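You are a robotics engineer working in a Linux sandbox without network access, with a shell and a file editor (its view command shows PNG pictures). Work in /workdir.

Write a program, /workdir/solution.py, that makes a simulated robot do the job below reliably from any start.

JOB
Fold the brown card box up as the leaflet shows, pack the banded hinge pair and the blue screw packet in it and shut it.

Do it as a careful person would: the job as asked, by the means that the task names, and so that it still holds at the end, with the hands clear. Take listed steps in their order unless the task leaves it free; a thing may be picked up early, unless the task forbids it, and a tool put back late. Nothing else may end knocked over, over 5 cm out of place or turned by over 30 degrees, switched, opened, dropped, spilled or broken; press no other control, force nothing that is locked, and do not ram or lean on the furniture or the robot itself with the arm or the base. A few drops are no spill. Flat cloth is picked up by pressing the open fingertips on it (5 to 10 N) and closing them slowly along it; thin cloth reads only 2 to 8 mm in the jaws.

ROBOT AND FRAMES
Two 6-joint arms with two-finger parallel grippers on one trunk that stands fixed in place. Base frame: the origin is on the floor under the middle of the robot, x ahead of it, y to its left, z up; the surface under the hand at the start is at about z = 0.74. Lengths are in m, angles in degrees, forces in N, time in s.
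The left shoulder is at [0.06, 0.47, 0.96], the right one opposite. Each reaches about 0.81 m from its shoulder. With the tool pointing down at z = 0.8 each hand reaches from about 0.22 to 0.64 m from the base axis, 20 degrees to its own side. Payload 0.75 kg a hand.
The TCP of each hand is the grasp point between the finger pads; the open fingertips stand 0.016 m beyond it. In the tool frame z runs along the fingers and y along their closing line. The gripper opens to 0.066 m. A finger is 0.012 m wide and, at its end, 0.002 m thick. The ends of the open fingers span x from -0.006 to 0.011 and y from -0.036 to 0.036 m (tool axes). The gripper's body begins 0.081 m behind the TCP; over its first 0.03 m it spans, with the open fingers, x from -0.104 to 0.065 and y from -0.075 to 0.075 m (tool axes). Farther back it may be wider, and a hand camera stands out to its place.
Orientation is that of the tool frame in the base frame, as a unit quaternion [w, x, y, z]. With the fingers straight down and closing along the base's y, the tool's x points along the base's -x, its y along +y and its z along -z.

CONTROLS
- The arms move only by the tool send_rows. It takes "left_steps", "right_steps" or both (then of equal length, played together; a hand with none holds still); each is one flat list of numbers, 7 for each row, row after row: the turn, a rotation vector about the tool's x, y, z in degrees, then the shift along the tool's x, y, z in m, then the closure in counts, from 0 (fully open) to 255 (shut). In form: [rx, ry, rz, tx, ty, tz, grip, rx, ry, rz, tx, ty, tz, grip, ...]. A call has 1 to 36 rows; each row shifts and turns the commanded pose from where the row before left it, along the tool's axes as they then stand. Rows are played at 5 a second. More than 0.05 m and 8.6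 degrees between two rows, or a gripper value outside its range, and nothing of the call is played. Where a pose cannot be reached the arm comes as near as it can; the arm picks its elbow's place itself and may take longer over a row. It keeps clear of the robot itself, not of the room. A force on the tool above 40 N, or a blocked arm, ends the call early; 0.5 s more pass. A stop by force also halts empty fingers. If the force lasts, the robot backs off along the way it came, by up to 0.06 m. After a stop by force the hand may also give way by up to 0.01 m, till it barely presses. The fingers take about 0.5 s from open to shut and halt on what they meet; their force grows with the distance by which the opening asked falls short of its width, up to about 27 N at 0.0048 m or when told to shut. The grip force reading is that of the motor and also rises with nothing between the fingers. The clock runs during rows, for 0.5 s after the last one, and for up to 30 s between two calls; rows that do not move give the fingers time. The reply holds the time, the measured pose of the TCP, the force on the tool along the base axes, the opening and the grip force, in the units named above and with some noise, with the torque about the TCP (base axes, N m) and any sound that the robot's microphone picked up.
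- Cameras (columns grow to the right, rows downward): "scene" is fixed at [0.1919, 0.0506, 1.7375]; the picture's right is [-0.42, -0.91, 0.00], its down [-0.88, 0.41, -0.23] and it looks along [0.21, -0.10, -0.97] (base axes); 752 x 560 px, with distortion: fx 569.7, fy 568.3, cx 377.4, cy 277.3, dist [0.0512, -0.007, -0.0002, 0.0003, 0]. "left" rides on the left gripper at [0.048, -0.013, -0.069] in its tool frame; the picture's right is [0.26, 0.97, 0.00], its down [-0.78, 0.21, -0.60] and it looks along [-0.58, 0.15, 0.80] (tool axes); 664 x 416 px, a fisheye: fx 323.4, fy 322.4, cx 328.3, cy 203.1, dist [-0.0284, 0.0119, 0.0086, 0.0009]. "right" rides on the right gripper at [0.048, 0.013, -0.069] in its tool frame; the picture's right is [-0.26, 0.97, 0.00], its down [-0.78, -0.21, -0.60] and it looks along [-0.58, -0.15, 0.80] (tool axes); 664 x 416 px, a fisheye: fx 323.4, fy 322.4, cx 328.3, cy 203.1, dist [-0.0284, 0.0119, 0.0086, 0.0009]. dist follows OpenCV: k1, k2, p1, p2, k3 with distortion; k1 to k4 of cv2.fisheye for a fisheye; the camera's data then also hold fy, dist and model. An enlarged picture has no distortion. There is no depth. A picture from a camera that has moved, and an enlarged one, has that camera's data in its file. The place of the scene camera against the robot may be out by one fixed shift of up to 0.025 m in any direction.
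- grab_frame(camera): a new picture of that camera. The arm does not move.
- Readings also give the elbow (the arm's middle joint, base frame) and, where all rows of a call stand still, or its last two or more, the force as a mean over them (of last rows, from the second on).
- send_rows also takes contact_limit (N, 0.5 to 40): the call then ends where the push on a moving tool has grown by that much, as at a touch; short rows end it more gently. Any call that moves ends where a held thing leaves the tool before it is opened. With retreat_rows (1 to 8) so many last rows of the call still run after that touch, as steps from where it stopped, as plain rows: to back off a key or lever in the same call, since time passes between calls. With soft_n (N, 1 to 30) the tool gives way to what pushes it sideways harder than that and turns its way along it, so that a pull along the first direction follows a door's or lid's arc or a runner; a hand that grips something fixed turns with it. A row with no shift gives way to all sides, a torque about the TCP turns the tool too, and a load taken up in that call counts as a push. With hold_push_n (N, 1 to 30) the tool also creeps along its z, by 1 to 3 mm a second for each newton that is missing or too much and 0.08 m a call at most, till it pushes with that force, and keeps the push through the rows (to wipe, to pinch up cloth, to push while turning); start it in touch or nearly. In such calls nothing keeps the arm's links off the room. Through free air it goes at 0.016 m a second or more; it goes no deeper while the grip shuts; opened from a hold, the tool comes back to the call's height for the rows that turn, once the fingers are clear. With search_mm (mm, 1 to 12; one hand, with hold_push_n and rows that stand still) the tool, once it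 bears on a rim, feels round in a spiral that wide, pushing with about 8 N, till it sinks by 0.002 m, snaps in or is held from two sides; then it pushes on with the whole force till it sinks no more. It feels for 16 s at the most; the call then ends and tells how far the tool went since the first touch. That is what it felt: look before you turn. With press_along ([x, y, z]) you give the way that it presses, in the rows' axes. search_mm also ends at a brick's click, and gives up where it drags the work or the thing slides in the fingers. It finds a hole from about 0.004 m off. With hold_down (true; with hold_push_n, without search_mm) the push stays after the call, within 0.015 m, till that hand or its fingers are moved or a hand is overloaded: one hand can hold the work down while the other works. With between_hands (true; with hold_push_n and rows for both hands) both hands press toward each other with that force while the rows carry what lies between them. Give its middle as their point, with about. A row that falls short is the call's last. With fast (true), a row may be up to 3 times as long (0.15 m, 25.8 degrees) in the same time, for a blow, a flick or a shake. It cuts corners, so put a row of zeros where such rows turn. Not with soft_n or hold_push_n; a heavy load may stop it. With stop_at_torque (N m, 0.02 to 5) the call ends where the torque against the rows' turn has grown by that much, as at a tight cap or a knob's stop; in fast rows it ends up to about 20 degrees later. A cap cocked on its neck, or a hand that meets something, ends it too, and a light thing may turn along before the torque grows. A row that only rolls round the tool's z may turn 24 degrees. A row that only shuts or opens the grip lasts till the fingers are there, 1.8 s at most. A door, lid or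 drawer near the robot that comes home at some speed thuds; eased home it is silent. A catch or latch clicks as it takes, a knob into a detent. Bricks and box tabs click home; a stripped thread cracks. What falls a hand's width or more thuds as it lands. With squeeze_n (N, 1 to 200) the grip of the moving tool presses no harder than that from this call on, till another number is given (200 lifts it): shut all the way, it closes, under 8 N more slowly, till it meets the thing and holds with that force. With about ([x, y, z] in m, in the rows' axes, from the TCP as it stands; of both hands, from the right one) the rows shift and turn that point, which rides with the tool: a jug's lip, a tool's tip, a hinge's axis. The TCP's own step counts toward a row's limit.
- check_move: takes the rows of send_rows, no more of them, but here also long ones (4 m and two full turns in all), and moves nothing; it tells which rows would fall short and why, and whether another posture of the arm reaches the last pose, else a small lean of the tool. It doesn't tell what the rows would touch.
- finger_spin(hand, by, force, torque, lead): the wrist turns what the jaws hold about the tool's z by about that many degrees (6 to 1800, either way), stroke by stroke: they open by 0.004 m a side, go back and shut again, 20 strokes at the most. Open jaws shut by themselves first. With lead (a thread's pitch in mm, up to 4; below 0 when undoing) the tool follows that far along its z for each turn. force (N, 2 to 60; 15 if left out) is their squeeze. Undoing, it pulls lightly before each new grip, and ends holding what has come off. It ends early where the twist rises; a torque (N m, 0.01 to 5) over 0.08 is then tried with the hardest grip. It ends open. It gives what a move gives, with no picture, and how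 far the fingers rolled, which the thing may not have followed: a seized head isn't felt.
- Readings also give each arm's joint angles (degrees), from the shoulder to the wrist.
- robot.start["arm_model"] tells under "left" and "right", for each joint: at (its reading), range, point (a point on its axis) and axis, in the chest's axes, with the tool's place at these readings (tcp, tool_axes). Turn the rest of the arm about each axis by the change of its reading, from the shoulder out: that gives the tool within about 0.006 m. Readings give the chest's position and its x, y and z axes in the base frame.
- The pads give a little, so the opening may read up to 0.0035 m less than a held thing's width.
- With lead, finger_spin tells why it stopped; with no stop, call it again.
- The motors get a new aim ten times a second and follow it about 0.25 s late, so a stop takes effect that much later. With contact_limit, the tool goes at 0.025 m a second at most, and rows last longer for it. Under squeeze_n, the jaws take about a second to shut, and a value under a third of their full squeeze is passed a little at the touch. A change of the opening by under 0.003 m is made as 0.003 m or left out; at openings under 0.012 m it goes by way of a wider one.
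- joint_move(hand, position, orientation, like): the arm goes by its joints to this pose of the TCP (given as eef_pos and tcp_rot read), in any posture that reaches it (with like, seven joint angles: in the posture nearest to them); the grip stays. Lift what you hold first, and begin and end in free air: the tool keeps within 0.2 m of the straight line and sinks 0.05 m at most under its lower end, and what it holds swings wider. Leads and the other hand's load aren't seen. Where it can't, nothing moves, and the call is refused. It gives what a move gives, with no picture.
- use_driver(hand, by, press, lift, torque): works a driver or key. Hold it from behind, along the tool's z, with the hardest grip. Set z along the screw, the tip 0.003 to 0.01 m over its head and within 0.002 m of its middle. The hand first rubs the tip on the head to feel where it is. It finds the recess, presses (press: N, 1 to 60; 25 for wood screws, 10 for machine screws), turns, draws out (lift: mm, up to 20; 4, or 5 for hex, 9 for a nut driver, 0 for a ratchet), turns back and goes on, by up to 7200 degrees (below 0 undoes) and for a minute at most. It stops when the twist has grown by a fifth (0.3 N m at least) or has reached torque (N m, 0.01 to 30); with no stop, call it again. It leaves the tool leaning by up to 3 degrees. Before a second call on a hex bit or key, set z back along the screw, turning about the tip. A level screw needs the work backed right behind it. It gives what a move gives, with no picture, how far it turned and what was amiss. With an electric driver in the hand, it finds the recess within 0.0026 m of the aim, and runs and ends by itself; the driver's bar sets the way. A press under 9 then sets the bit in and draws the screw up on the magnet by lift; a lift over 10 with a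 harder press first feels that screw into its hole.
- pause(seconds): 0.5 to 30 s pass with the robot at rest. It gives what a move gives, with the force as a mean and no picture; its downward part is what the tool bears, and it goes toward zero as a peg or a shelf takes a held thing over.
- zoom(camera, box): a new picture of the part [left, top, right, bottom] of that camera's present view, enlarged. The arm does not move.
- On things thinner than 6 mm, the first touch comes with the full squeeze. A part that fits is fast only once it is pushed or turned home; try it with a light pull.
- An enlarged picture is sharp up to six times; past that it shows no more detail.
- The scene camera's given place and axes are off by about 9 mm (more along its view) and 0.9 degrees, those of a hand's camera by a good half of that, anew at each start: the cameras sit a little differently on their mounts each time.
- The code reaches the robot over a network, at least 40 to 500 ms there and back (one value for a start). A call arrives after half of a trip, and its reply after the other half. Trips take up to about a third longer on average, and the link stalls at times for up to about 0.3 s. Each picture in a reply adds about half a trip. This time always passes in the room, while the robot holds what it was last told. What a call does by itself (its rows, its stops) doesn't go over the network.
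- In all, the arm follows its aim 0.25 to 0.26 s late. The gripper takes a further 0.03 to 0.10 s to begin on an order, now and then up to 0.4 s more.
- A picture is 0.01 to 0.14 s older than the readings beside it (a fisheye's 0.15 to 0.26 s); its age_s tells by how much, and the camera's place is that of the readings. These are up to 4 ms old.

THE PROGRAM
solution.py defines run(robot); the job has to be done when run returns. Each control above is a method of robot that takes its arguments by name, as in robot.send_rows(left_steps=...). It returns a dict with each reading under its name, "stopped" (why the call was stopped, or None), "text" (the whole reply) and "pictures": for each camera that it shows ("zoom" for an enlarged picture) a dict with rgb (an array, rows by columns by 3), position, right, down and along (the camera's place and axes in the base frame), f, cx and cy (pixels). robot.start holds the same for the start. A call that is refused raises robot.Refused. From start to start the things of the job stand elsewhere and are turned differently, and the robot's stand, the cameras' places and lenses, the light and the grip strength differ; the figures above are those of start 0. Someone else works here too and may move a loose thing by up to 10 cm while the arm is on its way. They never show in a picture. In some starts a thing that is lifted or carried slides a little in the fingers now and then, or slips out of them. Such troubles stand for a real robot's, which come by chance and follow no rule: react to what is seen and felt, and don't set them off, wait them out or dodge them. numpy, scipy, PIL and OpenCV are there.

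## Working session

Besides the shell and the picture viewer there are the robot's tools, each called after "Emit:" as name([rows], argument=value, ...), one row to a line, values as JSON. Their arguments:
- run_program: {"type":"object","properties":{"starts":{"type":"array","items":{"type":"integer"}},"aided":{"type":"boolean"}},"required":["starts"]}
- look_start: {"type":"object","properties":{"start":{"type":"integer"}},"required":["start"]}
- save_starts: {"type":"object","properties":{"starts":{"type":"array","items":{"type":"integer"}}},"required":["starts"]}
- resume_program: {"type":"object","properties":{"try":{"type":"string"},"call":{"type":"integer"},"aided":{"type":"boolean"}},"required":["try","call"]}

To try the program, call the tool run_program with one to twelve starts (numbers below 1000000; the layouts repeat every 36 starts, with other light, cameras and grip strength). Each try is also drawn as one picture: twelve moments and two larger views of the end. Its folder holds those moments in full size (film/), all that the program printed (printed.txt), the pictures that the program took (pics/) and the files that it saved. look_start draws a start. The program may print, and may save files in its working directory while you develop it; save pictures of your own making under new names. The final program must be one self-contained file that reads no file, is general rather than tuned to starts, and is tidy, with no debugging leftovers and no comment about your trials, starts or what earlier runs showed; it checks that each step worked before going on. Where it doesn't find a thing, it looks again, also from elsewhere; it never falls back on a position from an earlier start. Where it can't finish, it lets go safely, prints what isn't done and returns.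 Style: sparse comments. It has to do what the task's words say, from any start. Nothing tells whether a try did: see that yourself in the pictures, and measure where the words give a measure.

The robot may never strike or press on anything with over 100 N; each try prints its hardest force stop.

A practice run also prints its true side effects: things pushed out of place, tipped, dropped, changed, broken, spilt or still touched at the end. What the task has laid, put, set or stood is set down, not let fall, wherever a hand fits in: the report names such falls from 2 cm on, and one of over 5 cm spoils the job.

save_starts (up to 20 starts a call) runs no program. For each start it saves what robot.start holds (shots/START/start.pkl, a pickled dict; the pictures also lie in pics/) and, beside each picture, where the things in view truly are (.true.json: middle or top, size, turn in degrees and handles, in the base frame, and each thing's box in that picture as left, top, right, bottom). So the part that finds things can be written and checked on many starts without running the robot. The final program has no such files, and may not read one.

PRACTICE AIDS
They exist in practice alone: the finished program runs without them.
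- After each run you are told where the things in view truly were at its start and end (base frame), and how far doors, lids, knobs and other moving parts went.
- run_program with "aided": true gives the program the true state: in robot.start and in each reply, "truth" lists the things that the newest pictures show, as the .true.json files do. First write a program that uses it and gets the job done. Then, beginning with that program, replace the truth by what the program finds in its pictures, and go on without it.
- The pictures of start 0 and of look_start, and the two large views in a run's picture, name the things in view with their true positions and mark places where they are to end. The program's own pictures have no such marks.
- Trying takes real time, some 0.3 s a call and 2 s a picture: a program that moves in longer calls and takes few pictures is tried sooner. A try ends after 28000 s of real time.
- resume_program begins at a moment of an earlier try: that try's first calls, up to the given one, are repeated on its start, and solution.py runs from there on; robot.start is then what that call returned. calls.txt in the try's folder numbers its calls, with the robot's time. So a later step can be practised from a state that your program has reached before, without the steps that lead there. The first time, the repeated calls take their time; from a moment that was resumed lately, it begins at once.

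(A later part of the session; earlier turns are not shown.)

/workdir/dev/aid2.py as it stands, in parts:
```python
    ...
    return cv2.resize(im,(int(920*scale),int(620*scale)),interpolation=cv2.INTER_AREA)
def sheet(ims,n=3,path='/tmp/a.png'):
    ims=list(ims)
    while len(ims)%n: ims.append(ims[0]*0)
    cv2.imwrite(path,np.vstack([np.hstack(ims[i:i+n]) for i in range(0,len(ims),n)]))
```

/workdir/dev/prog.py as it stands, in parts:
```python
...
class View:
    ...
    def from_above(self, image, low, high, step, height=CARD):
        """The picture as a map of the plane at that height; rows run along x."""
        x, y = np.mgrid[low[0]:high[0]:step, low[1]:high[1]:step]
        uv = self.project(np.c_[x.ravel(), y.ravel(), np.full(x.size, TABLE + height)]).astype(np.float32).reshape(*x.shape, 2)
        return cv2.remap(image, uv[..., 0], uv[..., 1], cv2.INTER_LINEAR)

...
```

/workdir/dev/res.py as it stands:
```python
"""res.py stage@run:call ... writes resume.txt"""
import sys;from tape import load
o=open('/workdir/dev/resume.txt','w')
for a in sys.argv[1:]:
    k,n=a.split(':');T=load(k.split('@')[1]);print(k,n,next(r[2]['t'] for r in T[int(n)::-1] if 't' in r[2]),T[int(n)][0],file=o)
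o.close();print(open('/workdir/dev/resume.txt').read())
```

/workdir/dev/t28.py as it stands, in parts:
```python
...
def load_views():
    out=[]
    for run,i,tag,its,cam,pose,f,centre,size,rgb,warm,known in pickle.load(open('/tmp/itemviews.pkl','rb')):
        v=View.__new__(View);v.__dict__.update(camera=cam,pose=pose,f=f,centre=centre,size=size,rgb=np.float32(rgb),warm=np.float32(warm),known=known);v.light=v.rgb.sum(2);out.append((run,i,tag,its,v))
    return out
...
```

```bash
cd /workdir; cat src/f_items.py
```

```text
# ---------------------------------------------------------------- the things to pack

# The mark is the part that has a colour of its own: the hinge pair's band, and all of the packet.
Kind = namedtuple('Kind', 'name length width height mark')
HINGE, PACKET = Kind('hinge pair', 123, 43, 18, 62), Kind('screw packet', 72, 42, 22, 72)
MAP_LOW, MAP_HIGH, CELL = vec(170, -470), vec(760, 330), 1.5
TABLE_MIDDLE = vec(*product((290, 580), (-330, 330)))
# The part of the table that the box and the hands need for folding.
WORK_LOW, WORK_HIGH = vec(235, -38), vec(522, 500)
GRIP_HEIGHT, CARRY_HEIGHT, TALLEST = 3, 72, 135


class Item(namedtuple('Item', 'kind x y yaw')):
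    @property
    def origin(self):
        return vec(self.x, self.y, TABLE)

    def footprint(self, ends=0, sides=0):
        a, b = self.kind.length / 2 + ends, self.kind.width / 2 + sides
        return self.origin + vec(*product(np.linspace(-a, a, 17), np.linspace(-b, b, 9), [0])) @ rz(self.yaw).T


def cells(points):
    return (np.asarray(points)[:, 1::-1] - MAP_LOW[::-1]) / CELL


def covered(points, like):
    return cv2.fillConvexPoly(np.zeros(like.shape, np.uint8), cv2.convexHull(np.int32(cells(points))), 1)


def vote(views, height, test):
    """Maps of how far the views agree that the test holds in the plane at that height: from -1 to 1, and 0 where none sees."""
    total, count = 0, 0
    for view in views:
        blue, warm, known = (view.from_above(image, MAP_LOW, MAP_HIGH, CELL, height) for image in (view.rgb[..., 2], view.warm, view.known))
        grey = blue[(known > 0) & (np.abs(warm) < 0.04) & (covered(TABLE_MIDDLE, known) > 0)]
        if len(grey) > 500:
            level = np.median(grey)
            around = cv2.medianBlur(np.uint8(np.where(known, blue, level)), 85)
            total, count = total + known * (2 * np.float32(test(blue / level, blue / (around + 1.0), warm)) - 1), count + known
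    return np.float32(total / np.maximum(count, 1))


def looks_blue(light, contrast, warm):
    return [closed(warm < -0.13, 4)] * 2


def looks_banded(light, contrast, warm):
    """Paler than what lies around it, and cream or printed on."""
    pale = (contrast > 1.24) & (warm > -0.07) & (warm < 0.125)
    body = closed(pale, 4)
    return body, body & ((warm > 0.035) | cv2.dilate(body & ~pale, disc(4)))


def looks_bare(light, contrast, warm):
    return (np.abs(warm) < 0.05) & (light > 0.5) & (light < 1.6)


def recognise(views, kind):
    """The best match of the thing's top, or None."""
    maps, best, half = vote(views, 0.8 * kind.height, looks_banded if kind is HINGE else looks_blue), (0.55, None), 54
    if np.ndim(maps) < 3:
        return None
    x, y = CELL * np.mgrid[-half:half + 1, -half:half + 1]
    for yaw in range(0, 180, 2):
        along, across = np.abs(x * cos(yaw) + y * sin(yaw)), np.abs(y * cos(yaw) - x * sin(yaw))
        mark, body, halo = ((along < length / 2 + rim) & (across < kind.width / 2 + rim)
                            for length, rim in ((kind.mark, 0), (kind.length, 0), (kind.length, 9)))
        score = sum(cv2.matchTemplate(seen, np.float32(mark / mark.sum() - rest / rest.sum()) / 4, cv2.TM_CCORR)
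                    for seen, rest in zip(maps, (halo & ~body, halo & ~mark)))
        if score.max() > best[0]:
            place = MAP_LOW + CELL * (half + vec(*np.unravel_index(score.argmax(), score.shape)))
            best = score.max(), Item(kind, *place, yaw)
    return best[1]


class Packer(Folder):
    """Finds the things to pack, and moves them with the right hand."""

    def scan(self):
        """Views of the table beside the box."""
        self.park('left')
        views = []
        for x, y, azimuth in ((470, -30, 75), (400, -130, 10), (500, -200, 25)):
            self.stand(right=self.arms['right'].gaze(vec(x, y, TABLE), tool(azimuth, 0), 400))
            views += [self.view('right'), self.view('scene')]
        return views

    def map_table(self):
        """Finds both things, the bare table, and how far each point is from whatever else stands on it."""
        for _ in range(2):
            views = self.scan()
            self.items = {kind: recognise(views, kind) for kind in (HINGE, PACKET)}
            if all(self.items.values()):
                break
        else:
            raise Failed('the things to pack are not found')
        votes = vote(views, 0, looks_bare)
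        self.bare = closed((votes > -0.3) & (votes != 0), 3)
        self.bare |= cv2.dilate(self.under_box(self.box), disc(6))
        for item in self.items.values():
            self.bare |= covered(item.footprint(12, 12), self.bare)
        front_edge = np.argmax(self.bare[:, 50:220].mean(1) > 0.4)
        foreign = (self.bare == 0) & (votes < 0)
        foreign[:front_edge + 6], self.bare[:front_edge] = False, 0
        standing = cv2.erode(closed(foreign, 10), disc(14))
        self.room = CELL * cv2.distanceTransform(1 - standing, cv2.DIST_L2, 5)

    def under_box(self, box):
        return np.bitwise_or.reduce([covered(corners, self.bare) for corners in box.place(CORNERS).values()])

    def find(self, kind):
        """Looks closely where the thing was last, and all over the table if it is not there."""
        arm, item = self.arms['right'], self.items[kind]
        for _ in range(3):
            azimuth = 10 if self.in_box(item) else atan(*(item.origin - arm.shoulder)[1::-1])
            ways = (arm.gaze(item.origin, tool(azimuth, tilt), 290) for tilt in range(0, 41, 5))
            self.stand(right=next((way for way in ways if arm.reaches(*way[:2])), PARKED['right']))
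            seen = recognise([self.view('right')], kind)
            if seen and norm(seen.origin - item.origin) < 25:
                self.items[kind] = seen
                return seen
            item = seen or recognise(self.scan(), kind) or item
        raise Failed(f'the {kind.name} is not found')

    def in_box(self, item):
        return bool(np.all(np.abs(self.box.local(item.footprint())[:, :2]) < (93, 77)))

    def clearance(self, way, hand='right'):
        """How far the hand stays from the tray and from whatever else stands on the table."""
        arm = self.arms[hand]
        balls = arm.balls(arm.solve(way))
        others = np.hypot(sample(self.room, cells(balls)), np.maximum(balls[:, 2] - TABLE - TALLEST, 0))
        walls = 55 if self.box.angle('far side') else CARD
        tray = np.linalg.norm(np.maximum(np.abs(self.box.local(balls[:, :3])) - (88, 73, walls), 0), axis=1)
        return min(np.min(np.minimum(others, tray) - balls[:, 3]), 40)

    def grasp(self, item, least=-10):
        """The upright grip across the thing that keeps best clear, or None where there is none."""
        arm, ways = self.arms['right'], [Way(item.origin + GRIP_HEIGHT * Z, tool(item.yaw + a, 0), OPEN) for a in (0, 180)]
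        ways = [way for way in ways if all(arm.reaches(way.tip + up * Z, way.R) for up in (0, CARRY_HEIGHT + 15)) and self.clearance(way) > least]
        return max(ways, key=lambda way: self.clearance(way) + 5 * way.R[:, 0] @ (-0.7, -0.7, 0), default=None)

    def drag_ways(self, hand, item, goal, least):
        """Ways that press on the thing's top, as upright as the reach allows, and keep clear all the way to the goal; or None."""
        arm, tips = self.arms[hand], np.linspace(item.origin, goal.origin, 7) + item.kind.height * Z
        for skew in (0, -15, 15, -30, 30, -45):
            tools = [arm.leaning([tip], 0, 57, skew) for tip in tips]
            if all(R is not None for R in tools):
                ways = [Way(tip + 6 * norm(R[:2, 2]) * Z, R, 16, -8 * Z) for tip, R in zip(tips, tools)]
                if all(self.clearance(way, hand) > least for way in ways):
                    return ways

    def free_spots(self, item, keep_out, turns):
        """Places on the bare table where the thing is out of the way and the fingers fit beside it, nearest first."""
        rest = self.items[PACKET if item.kind is HINGE else HINGE]
        free = self.bare & (1 - covered(rest.footprint(6, 6), self.bare)) & (1 - self.under_box(self.box))
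        goals = [Item(item.kind, *p) for p in product(range(268, 620, 8), range(-400, 60, 8), turns)]
        goals.sort(key=lambda goal: norm(goal.origin - item.origin) + abs(wrap(goal.yaw - item.yaw, 180)) / 3)
        return [goal for goal in goals if not sample(keep_out, cells(goal.footprint(8, 20)), 0).any()
                and sample(free, cells(goal.footprint(6, 17)), 0).all()], free

    def shift(self, item, keep_out):
        """Carries the thing to a free place, or draws it to where it can be gripped."""
        carried = self.grasp(item) is not None
        goals, free = self.free_spots(item, keep_out * carried, (0, 45, 90, 135) if carried else [item.yaw])
        for least, goal in product((12, 4, -4), goals if carried or self.drag_ways('right', item, item, -4) else []):
            down = self.grasp(goal, least) if self.grasp(goal._replace(x=goal.x + 8, y=goal.y + 8), -99) else None
            line = cells(np.linspace(item.footprint(), goal.footprint(), 12).reshape(-1, 3))
            if down and carried and sample(self.room, line).min() > 0:
                return self.carry(item, goal, down)
            ways = down and not carried and np.mean(sample(free, line, 0)) > 0.98 and self.drag_ways('right', item, goal, least)
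            if ways:
                return self.drag('right', goal, ways)
        for goal in goals:
            nearer = norm(item.origin - self.arms['right'].shoulder) - norm(goal.origin - self.arms['right'].shoulder)
            ways = not carried and nearer > 50 and self.drag_ways('left', item, goal, 12)
            if ways:
                return self.drag('left', goal, ways)
        raise Upset(f'there is no free place for the {item.kind.name}')

    def drag(self, hand, goal, ways):
        self.park(other(hand))
        self.come(hand, relaxed(ways[0]), Z * 90)
        self.move(hand, relaxed(ways[0]), ways[0], speed=3, rows=3)
        if self.miss(hand)[2] < -7:
            raise Upset(f'the {goal.kind.name} is not under the fingers')
        self.move(hand, *ways[1:], speed=7, spin=3)
        self.move(hand, shifted(ways[-1], -np.clip(self.miss(hand), -20, 20) * (1, 1, 0)), rows=4)
        self.items[goal.kind] = goal
        self.leave(hand)
        self.park(hand)

    def pick(self, item):
        """Looks at the thing once more from right above, and grips it."""
        grip = self.grasp(item)
        self.stand(right=shifted(grip, (CARRY_HEIGHT + 15) * Z), left=PARKED['left'])
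        seen = recognise([self.view('right')], item.kind)
        if not seen or norm(seen.origin - item.origin) > 15:
            raise Upset(f'the {item.kind.name} has been moved')
        grip = Way(seen.origin + GRIP_HEIGHT * Z, rz(wrap(seen.yaw - item.yaw, 180)) @ grip.R, OPEN)
        self.move('right', shifted(grip, 30 * Z), speed=13)
        self.settle('right')
        self.move('right', grip, speed=6)
        if self.miss('right')[2] > 7:
            raise Upset('a finger has landed on something')
        self.move('right', grip._replace(gap=0), rows=7, squeeze_n=200)
        if not 14 < self.gap('right') < 50:
            raise Upset(f'the {item.kind.name} is not in the grip')
        return grip

    def carry(self, item, goal, down):
        """Grips the thing, and sets it down at that way."""
        grip, up, down = self.pick(item), CARRY_HEIGHT * Z, down._replace(gap=0)
        width = self.gap('right')
        try:
            for way, speed in ((shifted(grip._replace(gap=0), up), 10), (shifted(down, up), 18), (shifted(down, up), 5), (shifted(down, 9 * Z), 8)):
                self.move('right', way, speed=speed, carrying=True)
                self.settle('right')
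                if self.gap('right') < 8:
                    raise Upset(f'the {item.kind.name} has slipped out')
            self.move('right', down._replace(force=-4 * Z), speed=2, rows=5)
            if self.miss('right')[2] > 11:
                raise Upset(f'the {item.kind.name} does not reach the bottom')
        except Upset:
            self.put_back(grip)
            raise
        self.items[item.kind] = goal
        self.move('right', down._replace(gap=width + 11), rows=5)
        self.leave('right', -100 * down.R[:, 2])

    def put_back(self, grip):
        """Sets what the hand still holds down where it was taken."""
        way = relaxed(self.arms['right'].way)._replace(gap=0)
        if self.gap('right') > 8:
            self.move('right', way._replace(tip=vec(*way.tip[:2], TABLE + CARRY_HEIGHT + 10)),
                      shifted(grip._replace(gap=0), CARRY_HEIGHT * Z), grip._replace(gap=0, force=-4 * Z), speed=8)

    def put_in(self, item, y):
        """Lays the thing along the box; the hand leans as little as its reach allows."""
        ways = (self.at((0, y, CARD + GRIP_HEIGHT + item.kind.width / 2 * sin(lean)), rx(lean) @ tool(0, 0)) for lean in range(0, 21, 2))
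        way = next((way for way in ways if self.arms['right'].reaches(way.tip + CARRY_HEIGHT * Z, way.R)), None)
        if way is None:
            raise Upset('the box is out of reach')
        self.carry(item, Item(item.kind, *way.tip[:2], self.box.yaw), way)
```

```bash
cd /workdir; cat src/g_job.py; cat dev/drive.py
```

```text
# ---------------------------------------------------------------- the job

def turning_place(yaw):
    return Box(*(vec(350, 170, 0) - rz(yaw) @ MIDDLE)[:2], yaw, {})


class Job(Packer):
    """The steps in their order, each checked by a look and tried again where it has not worked."""

    outer_x = 405

    def attempt(self, *moves):
        try:
            for move in moves:
                move()
        except Upset:
            self.back_out()

    def place(self, x, y):
        for _ in range(12):
            box = self.box
            if abs(box.yaw) > 45:
                self.attempt(lambda: self.swivel(turning_place(box.yaw - np.clip(box.yaw, -40, 40))))
            elif abs(box.yaw) > 5 and box.angle('front wall') < 15:
                self.attempt(lambda: self.swivel(Box(x, y, 0, box.angles)))
            elif norm((box.x - x, box.y - y)) > 12:
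                self.attempt(lambda: self.slide(x, y))
            elif abs(box.yaw) > 8 and box.angle('front wall') > 80:
                self.attempt(self.square_tray)
            else:
                return
            self.look()
        raise Failed('the box does not slide to its place')

    def raise_panel(self, name, x, y, least, *pressing):
        """A small rise is hard to see, so a stroke follows each lift and shows whether it has worked."""
        for step in range(8):
            angle = self.box.angle(name)
            if angle >= least:
                return
            if angle < 28:
                self.place(x + 14 * (step % 3), y)
                self.attempt(lambda: self.lift_edge(name))
                self.box = self.box.folded({name: 19})
                self.look()
            self.attempt(lambda: self.stroke(name) if angle < 55 or not pressing else self.press_over(name, *pressing))
            self.look(name)
        raise Failed(f'the {name} does not stay up')

    def get_ready(self):
        for _ in range(3):
            self.park(*HANDS)
            self.find_blank()
            if self.calibrate():
                return
        raise Failed('the flat box is not found')

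    def needed_room(self):
        """What the blank sweeps on its way to the work, and the work itself."""
        room = covered(vec(*product(*zip(WORK_LOW, WORK_HIGH))), self.bare)
        for t in np.linspace(0, 1, 13):
            box = self.box.toward(Box(410, 178, 0, {}), t) if abs(self.box.yaw) < 45 else turning_place(self.box.yaw * t)
            room |= cv2.dilate(self.under_box(box), disc(3 + round(8 * t)))
        return room

    def clear_way(self):
        """Sets aside the things to pack where they lie in the way of the folding."""
        self.map_table()
        room = self.needed_room()
        for _, kind in product(range(3), (HINGE, PACKET)):
            if sample(room, cells(self.items[kind].footprint(2, 14)), 0).any():
                self.attempt(lambda: self.shift(self.find(kind), room))
                self.find(kind)

    def raise_sides(self):
        self.raise_panel('far side', 400, 178, 80, 40, 158, 30)
        self.raise_panel('near side', self.outer_x, 178, 80, 40, 158, 30)

    def fold_ears(self):
        self.place(398, 180)
        for side, x in (('far', -62), ('near', 62)):
            ears = [f'{side} {end} ear' for end in ('front', 'back')]
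            for _ in range(3):
                todo = [ear for ear in ears if self.box.angle(ear) < 60]
                if not todo:
                    break
                self.attempt(lambda: self.hold('right', (x, -110), tool(90, 45), 20), *[lambda ear=ear: self.fold_ear(ear) for ear in todo],
                             lambda: self.leave('right'))
                self.look()
            else:
                raise Failed(f'the {side} ears do not stay in')

    def hold_floor(self):
        self.hold('left', (0, 15), tool(-90, 46), 0)

    def fold_front(self):
        for step in range(6):
            if self.box.angle('inner wall') < 9:
                self.place(398 + 14 * (step % 3), 178)
                self.attempt(lambda: self.lift_edge('inner wall'))
                self.look('inner wall')
                if self.box.angle('inner wall') < 9:
                    continue
            self.place(398, 200)
            self.attempt(self.hold_floor, self.scoop_front, lambda: self.leave('left'))
            self.look('front wall', 'inner wall')
            if self.box.angle('front wall') > 22:
                break
        else:
            raise Failed('the front wall does not come up')
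        self.close_front()

    def close_front(self):
        for _ in range(5):
            self.place(346, 144)
            self.heard = ''
            roll = self.roll_again if self.box.angle('inner wall') > 45 else self.roll_front
            self.attempt(self.hold_floor, roll, self.pinch_front, self.lock_front)
            self.look('front wall')
            if self.box.angle('front wall') > (68 if 'click' in self.heard else 80):
                self.box = self.box.folded(LOCKED)
                return
        raise Failed('the front wall does not lock')

    def crease_lid(self):
        self.raise_panel('flap', 395, 50, 52)
        self.raise_panel('near wing', self.outer_x, 55, 90, 46, 165, 15)
        self.raise_panel('far wing', 385, 55, 90, 46, 165, 15)

    def raise_lid(self):
        self.place(335, 55)
        for _ in range(3):
            self.attempt(lambda: self.hold('right', (-42, 36), tool(35, 19), 0), self.lift_lid, lambda: self.leave('right', Z * 70))
            self.look('back wall')
            if self.box.angle('back wall') > 26:
                return
        raise Failed('the back wall does not stay up')

    def pack(self):
        for kind in (HINGE, PACKET):
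            for _ in range(8):
                self.look()
                item, hinge = self.find(kind), self.items[HINGE]
                if self.in_box(item):
                    break
                if self.grasp(item):
                    front = kind is HINGE or self.box.local(hinge.origin)[1] > 10
                    self.attempt(lambda: self.put_in(item, -21 if front else 35))
                else:
                    self.attempt(lambda: self.shift(item, self.under_box(self.box)))
            else:
                raise Failed(f'the {kind.name} is not in the box')

    def shut(self):
        for _ in range(3):
            self.attempt(self.lid_over, self.tuck)
            self.look('back wall', 'lid')
            if self.box.angle('lid') + self.box.angle('back wall') > 172:
                return
        raise Failed('the lid does not stay shut')


STEPS = {
    'find the flat box': Job.get_ready,
    'make room for folding': Job.clear_way,
    'raise the sides': Job.raise_sides,
    'turn the ears in': Job.fold_ears,
    'fold and lock the front wall': Job.fold_front,
    "crease the lid's flap and wings": Job.crease_lid,
    'raise the back wall': Job.raise_lid,
    'pack the hinge pair and the screw packet': Job.pack,
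    'shut the lid': Job.shut}


def run(robot):
    job, todo = Job(robot), list(STEPS)
    try:
        while todo:
            STEPS[todo[0]](job)
            todo.pop(0)
        print('The box is folded, packed and shut.')
    except (Failed, robot.Refused) as trouble:
        job.back_out()
        print(f"Stopped: {trouble}. Not done: {', '.join(todo)}.")
"""Dev only: runs the job with a log of every move, and of the tracker's error against the truth."""
import sys,os,pickle,traceback;sys.path.insert(0,'/workdir/dev')
from aid2 import *
from tape import Count
import prog
LOG=None
def log(*a): print(*a,file=LOG,flush=True)
NAMES={HINGE:'banded hinge pair',PACKET:'blue screw packet'}
class Dev(Job):
    cheat=False;I={};bias=np.zeros(3);said={};seen='';T=None
    def note(s,r):
        super().note(r);s.seen+=r['text']+'\n';s.true(r)
    def true(s,r):
        s.I={**s.I,**{n:t for n,t in truth(r).items() if n in NAMES.values()}};b=true_box(r)
        if b: s.T=b._replace(angles={**(s.T.angles if s.T else {}),**b.angles})
    def play(s,paths,**k):
        try: super().play(paths,**k)
        except Upset as e: s.seen+='UPSET '+str(e)[:60]+'\n';raise
        finally:
            f=sys._getframe(1)
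            while f.f_code.co_name in('move','swing','stand','park','come','leave','survey'): f=f.f_back
            s.say(f'{f.f_code.co_name}/{sys._getframe(1).f_code.co_name[:2]}',*paths)
    def say(s,tag,*hs):
        r=s.reading
        odd=[l.replace('the held thing left the tool; the commanded pose is now the measured one','SLIP').replace('stopped in row','row')[:130] for l in s.seen.split('\n') if l.strip() and not l.startswith(('left_','right_','chest','t:','truth','left joints','right joints','stops so','hardest press'))];s.seen=''
        ch={n:v for n,v in (s.T.angles if s.T else {}).items() if abs(v-s.said.get(n,0))>2};s.said={**s.said,**ch}
        log(s.robot.n,tag,*[f"|{h[0]} e{s.miss(h).round().astype(int).tolist()} F{np.round(r[h+'_wrist_force']).astype(int).tolist()} w{s.gap(h):.0f}/{r[h+'_gripper_force']:.0f}".replace(', ',',') for h in hs],
            *[f'{short(n)}{v:.0f}' for n,v in ch.items()],*([f'@{s.T.x:.0f},{s.T.y:.0f},{s.T.yaw:.1f}'] if s.T else []),*['!'+x for x in odd])
    def view(s,*a,**k):
        v=super().view(*a,**k);s.true(s.robot.last);return v
    def look(s,*names,**k):
        before=s.box;super().look(*names,**k);T=s.T
        if T is None: log('LOOK',np.array(s.box[:3]),*[f'{short(n)}{s.box.angle(n):.0f}' for n in names]);return
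        T=Box(*(s.bias+T[:3]),T.angles);e=np.array(s.box[:3])-T[:3];e[2]=wrap(e[2]);d={n:s.box.angle(n)-T.angle(n) for n in PANELS}
        bad=np.abs(e).max()>6 or any(abs(d[n])>8 for n in names)
        log('LOOK',s.robot.n,'t%.0f'%s.reading['t'],e,*[f'{short(n)}{T.angle(n):.0f}{d[n]:+.0f}' for n in PANELS if n in names or abs(d[n])>12],'BAD'*int(bad),'agree %.2f'%agreement(s.views,s.box)[0])
        s.looks.append((s.robot.n,tuple(before),names,tuple(T)));pickle.dump(s.looks,open('looks.pkl','wb'))
        if s.cheat: s.box=T if bad else s.box.folded({n:T.angle(n) for n in d if abs(d[n])>12})
    def tell(s,tag,it):
        t=s.I.get(NAMES[it.kind]);log(tag,s.robot.n,it.kind.name[:5],np.array(it[1:]),*([np.array(it[1:3])-1000*np.array(t['centre'][:2]),'%.0f'%wrap(it.yaw-t['yaw'],180),'z%.0f tilt%s'%(1000*t['centre'][2],t.get('tilt'))] if t else []))
    def find(s,kind):
        it=super().find(kind);s.tell('FIND',it);return it
    def carry(s,item,goal,down):
        log('CARRY to',np.array(goal[1:]),'clear %.0f from %.0f'%(s.clearance(down),s.clearance(s.grasp(item))));super().carry(item,goal,down)
    def drag(s,h,goal,W):
        a,b=W[0],W[-1]
        log('DRAG to',np.array(goal[1:]),'tool z',a.R[:,2],'clear %.0f %.0f'%(s.clearance(a,h),s.clearance(b,h)),h);super().drag(h,goal,W)
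    def pick(s,item):
        g=super().pick(item);t=s.I.get(NAMES[item.kind])
        if t: log('PICK moved',(g.tip-item.origin)[:2],'off',(g.tip[:2]-s.bias[:2]-1000*np.array(t['centre'][:2]))@g.R[:2,:2])
        return g
    def map_table(s):
        super().map_table()
        for it in s.items.values(): s.tell('MAP',it)
        cv2.imwrite('map.png',np.uint8(np.dstack([s.bare*200,s.needed_room()*150,(s.room==0)*255]))[::-1,::-1])
    def attempt(s,*m):
        def wrapped(f):
            try: f()
            except Upset as e: log('ATTEMPT',e);raise
        super().attempt(*[lambda f=f:wrapped(f) for f in m])
STAGES=['get_ready','clear_way','raise_sides','fold_ears','fold_front','crease_lid','raise_lid','pack','shut']
def drive(robot,cls=Dev,last=None,skip=(),extra=None):
    global LOG;LOG=open('log.txt','w');c=Count(robot);j=cls(c);j.looks=[];j.true(c.start);on=c.stage is None
    if not on:
        stage,run=c.stage.split('@');d=pickle.load(open(f'/workdir/runs/{run}/state_{stage}.pkl','rb'));j.__dict__.update(d);j.box=Box(*j.box)
    try:
        for name in STAGES:
            on=on or name==stage
            if not on or name in skip or not hasattr(j,name): continue
            log('##',name,c.n,'t%.0f'%j.reading['t'])
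            if j.box: pickle.dump({**{k:v for k,v in j.__dict__.items() if k not in('robot','views','I','reading','looks','heard')},'box':tuple(j.box)},open(f'state_{name}.pkl','wb'))
            getattr(j,name)()
            if name=='get_ready' and j.T: j.bias=wrap(np.array(j.box[:3])-j.T[:3])
            if name=='get_ready': log('CAL',np.round(j.fits,2).tolist(),np.array(j.box[:3])-j.T[:3] if j.T else '','\n',j.x[3:16],'\n',j.x[16:29],'\n',j.x[29:])
            if name==last: break
        if extra: extra(j)
        print('DONE',name,'t%.0f'%j.reading['t'])
    except Failed as e: print('FAILED',name,e);log('FAILED',name,e)
    except Exception: print(traceback.format_exc()[-900:])
```

```bash
cd /workdir; cat src/c_eye.py src/d_look.py; cat dev/t28.py; cat dev/t20.py; cat res.py; cat dev/sum.py
```

```text
# ---------------------------------------------------------------- seeing

def picture_pose(picture):
    u, _, v = np.linalg.svd(np.array([picture['right'], picture['down'], picture['along']]).T)
    return 1000 * np.array(picture['position']), u @ v


def disc(radius):
    return cv2.getStructuringElement(cv2.MORPH_ELLIPSE, (2 * radius + 1, 2 * radius + 1))


def closed(mask, radius=2):
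    return cv2.morphologyEx(mask.astype(np.uint8), cv2.MORPH_CLOSE, disc(radius))


def sample(image, uv, order=1):
    return ndimage.map_coordinates(image, [uv[:, 1], uv[:, 0]], order=order, mode='nearest')


class View:
    """A picture without distortion: what in it is card, and where its camera stood."""

    def __init__(self, picture, camera=None, q=None):
        self.camera, self.q = camera, q
        self.given = self.pose = picture_pose(picture)
        self.f = picture['f']
        fisheye = picture.get('model') == 'fisheye'
        self.size = (920, 620) if fisheye else picture['rgb'].shape[1::-1]
        self.centre = vec(*self.size) / 2 if fisheye else vec(picture['cx'], picture['cy'])
        lens = np.array([[self.f, 0, picture['cx']], [0, picture.get('fy', self.f), picture['cy']], [0, 0, 1]])
        plain = np.array([[self.f, 0, self.centre[0]], [0, self.f, self.centre[1]], [0, 0, 1]])
        maps = (cv2.fisheye if fisheye else cv2).initUndistortRectifyMap(
            lens, np.array(picture.get('dist', np.zeros(5)), float), np.eye(3), plain, self.size, cv2.CV_32FC1)
        self.rgb = cv2.GaussianBlur(cv2.remap(picture['rgb'], *maps, cv2.INTER_LINEAR).astype(np.float32), (0, 0), 0.8)
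        red, green, blue = self.rgb.transpose(2, 0, 1)
        unclipped = np.maximum(red, green * (green / (blue + 1)) ** 0.75)
        red = red + (unclipped - red) * np.clip((red - 212) / 12, 0, 1)
        self.light = red + green + blue
        self.bright = np.percentile(self.light, 90)
        warm = (red - blue) / (self.light + 20)
        grey = warm[(self.light > 0.4 * self.bright) & (warm < 0.09)]
        self.warm = warm - (np.median(grey) if len(grey) > 3000 else 0.01)
        self.card = closed(cv2.morphologyEx((self.warm > 0.072).astype(np.uint8), cv2.MORPH_OPEN, disc(1)))
        self.frame = cv2.remap(np.ones(picture['rgb'].shape[:2], np.uint8), *maps, cv2.INTER_NEAREST)
        self.hide(self.blank())

    def hide(self, mask):
        """Takes out what is too dark or covered by the robot, and measures the distance to the card's outline."""
        dark = self.light < self.bright * np.where(np.abs(self.warm - 0.075) < 0.035, 0.3, 0.17)
        self.known = self.frame & (mask == 0) & (1 - cv2.morphologyEx(dark.astype(np.uint8), cv2.MORPH_OPEN, disc(2)))
        card, bare = self.known & self.card, self.known & (1 - self.card)
        self.distance = cv2.distanceTransform(1 - card, cv2.DIST_L2, 5) - cv2.distanceTransform(1 - bare, cv2.DIST_L2, 5)
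        self.distance -= 0.5 * np.sign(self.distance)
        self.clear = cv2.erode(self.known, disc(4), borderValue=0)

    def project(self, points, pose=None):
        p, R = pose or self.pose
        c = (points - p) @ R
        return self.centre + self.f * c[:, :2] / np.maximum(c[:, 2:], 15)

    def blank(self):
        return np.zeros(self.size[::-1], np.uint8)

    def draw(self, box):
        mask = self.blank()
        for corners in box.place(CORNERS).values():
            cv2.fillConvexPoly(mask, cv2.convexHull(np.round(16 * self.project(corners)).astype(np.int32)), 1, shift=4)
        return mask

    def outline(self, box):
        """The points of the box's edges that lie on its outline here, per panel."""
        inner = cv2.erode(closed(self.draw(box)), disc(1))
        chosen = {}
        for name, points in box.place(EDGES).items():
            uv = self.project(points)
            keep = (sample(inner, uv, 0) == 0) & (sample(self.clear, uv, 0) > 0)
            if keep.any():
                chosen[name] = EDGES[name][keep]
        return chosen

    def misses(self, box, outline, pose=None):
        if not outline:
            return np.zeros(0)
        return sample(self.distance, self.project(np.vstack(list(box.place(outline).values())), pose))

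    def mismatch(self, box):
        return cv2.countNonZero((self.draw(box) ^ self.card) & self.known)

    def from_above(self, image, low, high, step, height=CARD):
        """The picture as a map of the plane at that height; rows run along x."""
        x, y = np.mgrid[low[0]:high[0]:step, low[1]:high[1]:step]
        uv = self.project(np.c_[x.ravel(), y.ravel(), np.full(x.size, TABLE + height)]).astype(np.float32).reshape(*x.shape, 2)
        return cv2.remap(image, uv[..., 0], uv[..., 1], cv2.INTER_LINEAR)

    def plan(self, box, low, step, size):
        shape, eye = np.zeros((size, size), np.float32), self.pose[0]
        for corners in box.place(CORNERS).values():
            flat = eye + (corners - eye) * (eye[2] - TABLE - CARD) / np.maximum(eye[2] - corners[:, 2:], 20)
            cv2.fillConvexPoly(shape, cv2.convexHull(np.round(16 * (flat[:, 1::-1] - low[::-1]) / step).astype(np.int32)), 1, shift=4)
        return shape


def solve(residuals, x, spread, scale, rounds=4, start=None):
    """Robust Gauss-Newton with a prior of that spread about the start; residuals are in pixels."""
    x, spread = np.array(x, float), np.asarray(spread, float)
    start = x.copy() if start is None else start
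    for _ in range(rounds):
        r = residuals(x)
        J = np.array([(residuals(x + d) - residuals(x - d)) / 0.3 for d in 0.15 * np.eye(len(x))]).T
        weight = 0.1 / (1 + (r / scale) ** 2) ** 2 / max(scale / 2, 1) ** 2
        x -= np.linalg.solve(J.T @ (weight[:, None] * J) + np.diag(spread ** -2), J.T @ (weight * r) + (x - start) / spread ** 2)
    return x


def search(views, box, reach, turns, step=4):
    """The best place for the box within that reach and among those turns."""
    low, high = box.origin[:2] - 340, box.origin[:2] + 340
    maps = [view.from_above(view.known * (2 * view.card.astype(np.float32) - 1), low - reach, high + reach, step) for view in views]
    best = -np.inf, box
    for yaw in box.yaw + np.asarray(turns):
        shapes = [view.plan(box._replace(yaw=yaw), low, step, 680 // step) for view in views]
        score = sum(cv2.matchTemplate(seen, 2 * shape - cv2.dilate(shape, disc(3)), cv2.TM_CCORR) for seen, shape in zip(maps, shapes))
        i, j = np.unravel_index(score.argmax(), score.shape)
        if score[i, j] > best[0]:
            best = score[i, j], box._replace(x=box.x + i * step - reach, y=box.y + j * step - reach, yaw=wrap(yaw))
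    return best[1]


def refine(views, box, names=(), scales=(10, 4, 2)):
    """Fits the box's place and the named creases to the outlines."""
    def at(x):
        return Box(*x[:3], box.angles).folded(dict(zip(names, x[3:])))

    x = start = vec(*box[:3], *map(box.angle, names))
    for scale in scales:
        outlines = [view.outline(at(x)) for view in views]
        x = solve(lambda x: np.concatenate([view.misses(at(x), outline) for view, outline in zip(views, outlines)]),
                  x, [15, 15, 6] + [8] * len(names), scale, 3, start)
    return at(x)


def agreement(views, box, names=PANELS):
    """The share of the outline of the named panels that lies on the card's edge, and how much of it is in view."""
    misses = np.concatenate([view.misses(box, {n: p for n, p in view.outline(box).items() if n in names}) for view in views])
    return (np.mean(np.abs(misses) < 2) if len(misses) else 0.0), len(misses)


def track(views, box, names, reach):
    box = search(views, box, reach, range(-reach // 5, reach // 5 + 1, 3))
    for scales in ((10, 4), (4, 2)):
        for name in names:
            angles = range(0, 130 if name == 'inner wall' else 93 if name == 'lid' else 101, 4)
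            box = min((box.folded({name: a}) for a in angles), key=lambda b: sum(view.mismatch(b) for view in views))
        box = refine(views, box, names, scales)
    return box
# ---------------------------------------------------------------- looking and calibrating

PARKED = {'left': Way(vec(300, 450, 980), tool(-50, 15), OPEN), 'right': Way(vec(300, -330, 990), tool(50, 15), OPEN)}
FINGER = vec(*[(x, y, z) for z, xs, ys in ((16, (-4, 9), (33, 36)), (-45, (-22, 27), (33, 57)), (-81, (-17, 22), (33, 58)))
               for x in xs for y in ys])
LANDMARKS = vec((80, -175, CARD), (-80, -175, CARD), (135, 0, CARD), (-135, 0, CARD), (120, 230, CARD), (-120, 230, CARD))
RIM = np.vstack([CORNERS[name][CORNERS[name][:, 2] > 0][1::2] for name in PANELS if 'ear' in name or 'wing' in name or 'tab' in name])
# Per hand: joint offsets, the camera's shift and turn, the outline's bias. For the scene camera the last three only.
HAND_SPREAD = vec(1.5, 1, 1, 2.5, 2, 3, 5, 5, 6, 0.5, 0.5, 0.5, 0.5)
SCENE_SPREAD = vec(20, 20, 20, 1, 1, 1, 0.5)


def other(hand):
    return HANDS[1 - HANDS.index(hand)]


class Looker(Rig):
    """Knows where the box is, and how the arms' readings differ from the truth."""

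    box = None
    scene_error = np.zeros(6)

    def park(self, *hands):
        self.swing(**{h: PARKED[h] for h in hands})

    def in_free_air(self, hand, q):
        balls, others = self.arms[hand].balls(q), self.arms[other(hand)].balls(self.arms[other(hand)].q)
        x, _, z, r = balls.T
        apart = np.linalg.norm(balls[:, None, :3] - others[:, :3], axis=2) - r[:, None] - others[:, 3]
        return bool(np.all(z - r - TABLE > np.clip(1.7 * (x + r - 540), 140, 300)) and apart.min() > 40)

    def pose(self, view, errors=None):
        if view.camera in HANDS:
            return self.arms[view.camera].camera(view.q[view.camera], errors)
        errors = self.scene_error if errors is None else errors
        return view.given[0] + errors[:3], view.given[1] @ turn(errors[3:6])

    def placed(self, view):
        """Gives the view its camera's place as now known, and hides the robot in it."""
        view.pose, mask = self.pose(view), view.blank()
        for hand, arm in self.arms.items():
            if hand == view.camera:
                for side in (1, -1):
                    cv2.fillConvexPoly(mask, cv2.convexHull(np.int32(view.project(FINGER * (1, side, 1), arm.seat()))), 1)
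                continue
            balls = arm.balls(view.q[hand])
            depth = (balls[:, :3] - view.pose[0]) @ view.pose[1][:, 2]
            for (u, v), r, d in zip(view.project(balls[:, :3]), balls[:, 3], depth):
                if d > r:
                    cv2.circle(mask, (int(u), int(v)), int(view.f * r / d), 1, -1)
        view.hide(cv2.dilate(mask, disc(8)))
        return view

    def view(self, camera, around=None):
        """A new picture; the scene's is enlarged around the given points."""
        if around is None:
            picture = self.robot.grab_frame(camera=camera)['pictures'][camera]
        else:
            whole = self.robot.start['pictures'][camera]
            eye, axes = picture_pose(whole)
            c = (around - eye - self.scene_error[:3]) @ axes
            uv, size = vec(whole['cx'], whole['cy']) + whole['f'] * c[:, :2] / c[:, 2:], vec(*whole['rgb'].shape[1::-1])
            span = size * np.clip(((np.ptp(uv, axis=0) + 90) / size).max(), 0.2, 0.98)
            corner = np.clip((uv.min(0) + uv.max(0) - span) / 2, 0, size - span - 1)
            picture = self.robot.zoom(camera=camera, box=[int(x) for x in (*corner, *corner + span)])['pictures']['zoom']
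        return self.placed(View(picture, camera, {h: arm.joints(self.reading) for h, arm in self.arms.items()}))

    def stand(self, **ways):
        """Swings there and comes to rest."""
        self.play({h: self.arms[h].swing(way) + [way] * 2 for h, way in ways.items()})
        for hand in ways:
            self.settle(hand)

    def telling_ways(self, hand, count):
        """Ways to see the flat blank, each chosen to tell the most about the arm's errors that the others leave open."""
        arm, rim = self.arms[hand], self.box.point(RIM)
        sample_view = self.placed(View(self.robot.start['pictures'][hand], hand, {h: a.q for h, a in self.arms.items()}))
        window = cv2.erode(sample_view.frame, disc(30), borderValue=0)
        for side in (1, -1):
            hull = cv2.convexHull(np.int32(sample_view.project(FINGER * (1, side, 1), arm.mount)))
            cv2.polylines(cv2.fillConvexPoly(window, hull, 0), [hull], True, 0, 50)
        choices = []
        for yaw, azimuth, tilt, distance in product(range(-150, 151, 30), range(0, 360, 45), (0, 22, 44), (290, 370, 480)):
            R = rz(azimuth) @ ry(-tilt) @ rz(-azimuth) @ tool(yaw, 0) @ ry(25)
            way = arm.gaze(rim.mean(0), R, distance)
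            q = arm.joints_for(way.tip, way.R)
            if (tilt or not azimuth) and arm.within(q, 10) and way.tip[0] > 250 and self.in_free_air(hand, q):
                seen = rim[sample(window, sample_view.project(rim, arm.camera(q)), 0) > 0]
                if len(seen) > 0.5 * len(rim):
                    J = np.array([(sample_view.project(seen, arm.camera(q, d)) - sample_view.project(seen, arm.camera(q, -d))).ravel() / 0.2
                                  for d in 0.1 * np.eye(12)]).T
                    choices.append((way, q, J.T @ J / 3))
        known, last = np.diag(HAND_SPREAD[:12] ** -2), arm.q
        for _ in range(count):
            choices.sort(key=lambda c: np.abs(c[1] - last).max() / 250 - np.linalg.slogdet(known + c[2])[1])
            for i, (way, q, gain) in enumerate(choices):
                if all(self.in_free_air(hand, p) for p in np.linspace(last, q, 8)):
                    known, last = known + gain, q
                    del choices[i]
                    yield way
                    break

    def calibrate(self):
        """The flat blank is the target: its outline in many views gives each joint's offset and each camera's place."""
        views = [self.view('scene', self.box.point(RIM))]
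        for hand in HANDS:
            for way in self.telling_ways(hand, 9):
                self.stand(**{hand: way})
                views.append(self.view(hand))
            self.park(hand)
        return self.fit_cameras(views)

    def fit_cameras(self, views):
        part = {'left': slice(3, 16), 'right': slice(16, 29), 'scene': slice(29, 36)}

        def project(x, view, points):
            return view.project(Box(*x[:3], {}).point(points), self.pose(view, x[part[view.camera]]))

        def marks(x):
            return np.concatenate([(project(x, view, LANDMARKS) - seen).ravel() for view, seen in zip(views, apparent)])

        def edges(x):
            return np.concatenate([sample(view.distance, project(x, view, points)) + x[part[view.camera]][-1]
                                   for view, points in zip(views, outlines)])

        def adopt(x):
            self.box, self.scene_error = Box(*x[:3], {}), x[part['scene']][:6]
            for hand, arm in self.arms.items():
                arm.offset, arm.mount_error = x[part[hand]][:6], x[part[hand]][6:12]

        apparent = [view.project(search([view], self.box, 96, range(-15, 16, 3)).point(LANDMARKS)) for view in views]
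        x = start = np.r_[self.box[:3], np.zeros(33)]
        spread = np.r_[30, 30, 5, HAND_SPREAD, HAND_SPREAD, SCENE_SPREAD]
        for scale in (60, 20, 8):
            x = solve(marks, x, spread * 4, scale, 2, start)
        for scale in (10, 5, 2.5, 1.5):
            adopt(x)
            outlines = [np.vstack([np.zeros((0, 3)), *self.placed(view).outline(self.box).values()]) for view in views]
            x = solve(edges, x, spread, scale, 3, start)
        adopt(x)
        self.fits = [agreement([self.placed(view)], self.box)[0] for view in views]
        good = np.sort(self.fits)[2] > 0.6
        self.x = x
        if not good:
            adopt(start)
        for hand in HANDS:
            self.settle(hand)
        return good

    def find_blank(self):
        view = self.view('scene')
        self.box = refine([view], search([view], Box(420, 150, 0, {}), 240, range(0, 360, 6), 8))
        return agreement([view], self.box)[0]

    def post(self, hand):
        """Where a free hand watches from: each looks along the box from its own end."""
        side = self.arms[hand].side
        target = vec(np.clip(self.box.x, 330, 440), self.box.y + (0 if side > 0 else 115), TABLE)
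        return self.arms[hand].gaze(target, tool(92 * side, 18), 420)

    def survey(self, close):
        self.stand(**{h: self.post(h) for h in HANDS})
        corners = np.vstack(list(self.box.place(CORNERS).values()))
        return [self.view('scene', corners if close else None)] + [self.view(h) for h in HANDS]

    def look(self, *names):
        """Finds the box again, and the angles of the named creases; if it is not where it was left, the search widens."""
        for reach in (60, 180, 240, 60):
            self.views = self.survey(reach == 60)
            box = track(self.views, self.box, names, reach)
            if agreement(self.views, box)[0] < 0.45:
                names = (*names, *(n for n in ('far side', 'near side', 'front wall', 'back wall') if n not in names))
                continue
            moved, self.box = norm(box.origin - self.box.origin), box
            if moved < 70:
                return
        raise Failed('the box is not found again')
from off2 import *
def load_views():
    out=[]
    for run,i,tag,its,cam,pose,f,centre,size,rgb,warm,known in pickle.load(open('/tmp/itemviews.pkl','rb')):
        v=View.__new__(View);v.__dict__.update(camera=cam,pose=pose,f=f,centre=centre,size=size,rgb=np.float32(rgb),warm=np.float32(warm),known=known);v.light=v.rgb.sum(2);out.append((run,i,tag,its,v))
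    return out
if __name__=='__main__':
  seen=set()
  for run,i,tag,its,v in load_views():
    x,y,yaw,z=its['h'];P=lambda a,b,h:v.project(vec(x,y,TABLE+h)+vec(*product(a,b,[0]))@rz(yaw).T)
    def med(uv,q=50):
        ok=(sample(v.known,uv,0)>0)
        if ok.mean()<.5: return None
        C=np.array([sample(v.rgb[...,c],uv[ok]) for c in range(3)]).T;C=C[np.argsort(C.sum(1))];return C[int(len(C)*q/100)-2:int(len(C)*q/100)+3].mean(0)
    band,table=med(P(np.linspace(-26,26,14),np.linspace(-16,16,9),18),75),med(P(np.linspace(-60,60,14),(-45,-38,38,45),0))
    if band is None or table is None or (run,tag,v.camera) in seen or run[2]=='2': continue
    seen.add((run,tag,v.camera));ends=[med(P(s*np.linspace(38,56,6),np.linspace(-14,14,6),16)) for s in(1,-1)]
    card=v.rgb[(v.warm>.16)&(v.known>0)];card=np.median(card,0) if len(card)>500 else None
    f=lambda c:'      -       ' if c is None else '%.2f %+.2f %+.2f'%(c[1]/table[1],np.log(c[0]/c[1]/(table[0]/table[1])),np.log(c[1]/c[2]/(table[1]/table[2])))
    print(run[2:].replace('_start','_').ljust(5),tag[:2],v.camera[0],int(table[1]),band.astype(int),f(band),'|',*['%.1f'%(e[1]/table[1]) if e is not None else '-' for e in ends],'|',f(card))
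from off2 import *
import time;ims=[]
for run in sys.argv[1:]:
    j=job(run);T=tape(run);L=open(glob.glob(f'/workdir/runs/{run}*/log.txt')[0]).read().split('\n');n=int([l for l in L if l.startswith('MAP')][0].split()[1])
    V=[view(j,run,i) for i in range(n-8,n+1) if T[i][0]=='grab_frame'];j.scan=lambda:V;j.box=Box(*pickle.load(open(glob.glob(f'/workdir/runs/{run}*/state_clear_way.pkl')[0],'rb'))['box'])
    j.attempt=lambda f:f();j.find=lambda k:j.items[k]
    def carry(item,goal,down): print(' carry',item.kind.name,np.array(item[1:]),np.array(goal[1:]),'clear %.0f from %.0f'%(j.clearance(down),j.clearance(j.grasp(item))));j.items[item.kind]=goal
    def drag(h,goal,W): a,b=W[0],W[-1];print(' drag',goal.kind.name,a.tip,np.array(goal[1:]),a.R[:,2],'clear %.0f %.0f'%(j.clearance(a,h),j.clearance(b,h)),h);j.items[goal.kind]=goal
    j.map_table();ims.append(plot_map(j));j.carry,j.drag=carry,drag;t=time.time();print(run)
    try:
        j.clear_way();j.box=Box(338,52,2,{**LOCKED,'far side':90,'near side':90,'back wall':33,'near wing':95,'far wing':95,**{n:90 for n in PANELS if 'ear' in n}});print(' pack')
        for k in(HINGE,PACKET):
            while not j.grasp(j.items[k]): j.shift(j.items[k],j.under_box(j.box))
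            print(' ',k.name,'clear %.0f'%j.clearance(j.grasp(j.items[k])));j.items[k]=Item(k,338,40,0)
    except Failed as e: print(' FAILED',e)
    print(' %.0fs'%(time.time()-t))
sheet(ims)
"""Dev only: the notable lines of a run's logs."""
import sys,glob,re
for d in sorted(glob.glob(f'/workdir/runs/{sys.argv[1]}*')):
    try: L=open(d+'/log.txt').read().split('\n')
    except OSError: continue
    o=[]
    for l in L:
        if l.startswith('##'): o.append('#%s:%s'%(l.split()[1][:9],l.split()[2]))
        elif l.startswith('CAL'): o.append('CAL'+l[l.index(']')+1:].strip())
        elif l.startswith(('ATTEMPT','FAILED','PICK','DRAG','CARRY')) or 'BAD' in l: o.append('\n   '+re.sub(' +',' ',l)[:110])
        elif 'thud' in l or 'crack' in l: o.append('\n   '+l[:160])
    print(d.split('/')[-1],*o,'|',open(d+'/printed.txt').read().strip()[-200:])cat: res.py: No such file or directory
```

```bash
cd /workdir; ls; ls dev; cat dev/res.py; cat dev/t27.py; cat dev/off2.py; ls -la /tmp/itemviews.pkl; nproc
```

```text
dev
pics
runs
shots
solution.py
src
start0
__pycache__
aid.py
aid2.py
base.py
boxm.py
build.py
chk.py
drive.py
ed.py
exp.py
hand.py
lay.py
m1.py
m2.py
off.py
off2.py
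p0_kin.py
plot.py
prog.py
res.py
resume.txt
s_full.py
sec.py
show.py
sum.py
t1.py
t10.py
t11.py
t12.py
t13.py
t14.py
t15.py
t16.py
t17.py
t18.py
t19.py
t2.py
t20.py
t21.py
t22.py
t23.py
t24.py
t25.py
t26.py
t27.py
t28.py
t3.py
t4.py
t5.py
t6.py
t7.py
t8.py
t9.py
tape.py
txt.py
"""res.py stage@run:call ... writes resume.txt"""
import sys;from tape import load
o=open('/workdir/dev/resume.txt','w')
for a in sys.argv[1:]:
    k,n=a.split(':');T=load(k.split('@')[1]);print(k,n,next(r[2]['t'] for r in T[int(n)::-1] if 't' in r[2]),T[int(n)][0],file=o)
o.close();print(open('/workdir/dev/resume.txt').read())
"""Collects the views in which the things were looked for."""
from off2 import *
import re
out=[]
for d in sorted(glob.glob('/workdir/runs/05[237]_*')):
    run=d.split('/')[-1]
    try: j=job(run);T=tape(run);L=open(d+'/log.txt').read().split('\n');bias=j.bias
    except Exception as e: continue
    cnt={}
    for l in L:
        m=re.match(r'(\d+) (scan|find|pick)/st',l)
        if not m: continue
        n=int(m[1]);tag=m[2];tt={}
        if T[n+1][0]!='grab_frame': continue
        for i in range(max(n-400,0),n+2): tt.update(truth(T[i][2]))
        its={k:(*(np.array(tt[nm]['centre'][:2])*1000+bias[:2]),tt[nm]['yaw']+90,tt[nm]['centre'][2]*1000) for k,nm in(('h','banded hinge pair'),('p','blue screw packet')) if nm in tt}
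        key=(tag,tuple(np.round(np.array(T[n][2]['right_eef_pos'])*100)),tuple(np.round(its['h'],-1)))
        if key in cnt: continue
        cnt[key]=1
        for i in (n+1,n+2)[:1+(tag=='scan')]: out.append((run,i,tag,its))
print(len(out),len({o[0] for o in out}));V=[]
for run,i,tag,its in out:
    j=job(run);v=view(j,run,i);V.append((run,i,tag,its,v.camera,v.pose,v.f,v.centre,v.size,np.uint8(np.clip(v.rgb,0,255)),v.warm.astype(np.float16),v.known))
pickle.dump(V,open('/tmp/itemviews.pkl','wb'))
"""Offline: rebuilds the views of a logged look."""
import sys,glob,pickle;sys.path.insert(0,'/workdir/dev')
from aid2 import *
from tape import load,unpack
_T={}
def job(run):
    j=Job.__new__(Job);f=sorted(glob.glob(f'/workdir/runs/{run}*/state_*.pkl'));d=pickle.load(open([x for x in f if 'get_ready' not in x][0],'rb'));j.__dict__.update(d);return j
def tape(run):
    if run not in _T: _T.clear();_T[run]=load(run)
    return _T[run]
def view(j,run,n):
    T=tape(run);name,k,r=T[n];r=unpack(r);m=n
    while 'left_eef_pos' not in T[m][2]: m-=1
    pic=r['pictures']['zoom' if name=='zoom' else k['camera']]
    return j.placed(View(pic,k['camera'],{h:a.joints(T[m][2]) for h,a in j.arms.items()}))
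def looks(run): return pickle.load(open(glob.glob(f'/workdir/runs/{run}*/looks.pkl')[0],'rb'))
def views(j,run,n): return [view(j,run,i) for i in (n-2,n-1,n)]
def plot_map(j,room=None):
    im=np.uint8(np.dstack([j.bare*160,(j.needed_room() if room is None else room)*90,(j.room==0)*255]))
    for it in j.items.values(): im[covered(it.footprint(),j.bare)>0]=255
    im=np.ascontiguousarray(im[::-1,::-1])
    for x in range(200,760,100):
        for y in range(-400,330,100): cv2.drawMarker(im,(int(im.shape[1]-(y+470)/CELL),int(im.shape[0]-(x-170)/CELL)),(0,255,255),0,9 if y else 20)
    return im
-rw-r--r-- 1 agent agent 659440778 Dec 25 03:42 /tmp/itemviews.pkl
2
```

```bash
cd /workdir/dev; cat > t29.py <<'E'
from t28 import *
V=load_views();ims=[];seen=set()
for run,i,tag,its,v in V:
    if v.camera=='scene' or tag=='scan' or (run,tag) in seen: continue
    seen.add((run,tag));x,y,yaw,z=its['h']
    im=v.from_above(v.rgb,(x-90,y-90),(x+90,y+90),1.2,14);k=v.from_above(v.known,(x-90,y-90),(x+90,y+90),1.2,14)
    if k[60:90,60:90].mean()<.3: continue
    im=np.uint8(np.clip(im*(0.4+0.6*k[...,None]),0,255))[::-1,::-1,::-1].copy()[:150,:150];cv2.putText(im,run[1:].replace('_start','_')+tag[0],(2,12),0,.4,(0,255,255));ims.append(im)
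print(len(ims));ims+=[ims[0]*0]*(-len(ims)%7)
cv2.imwrite('/tmp/a.png',np.vstack([np.hstack(ims[i:i+7]) for i in range(0,len(ims),7)]))
E
python t29.py
```

```text
23
```

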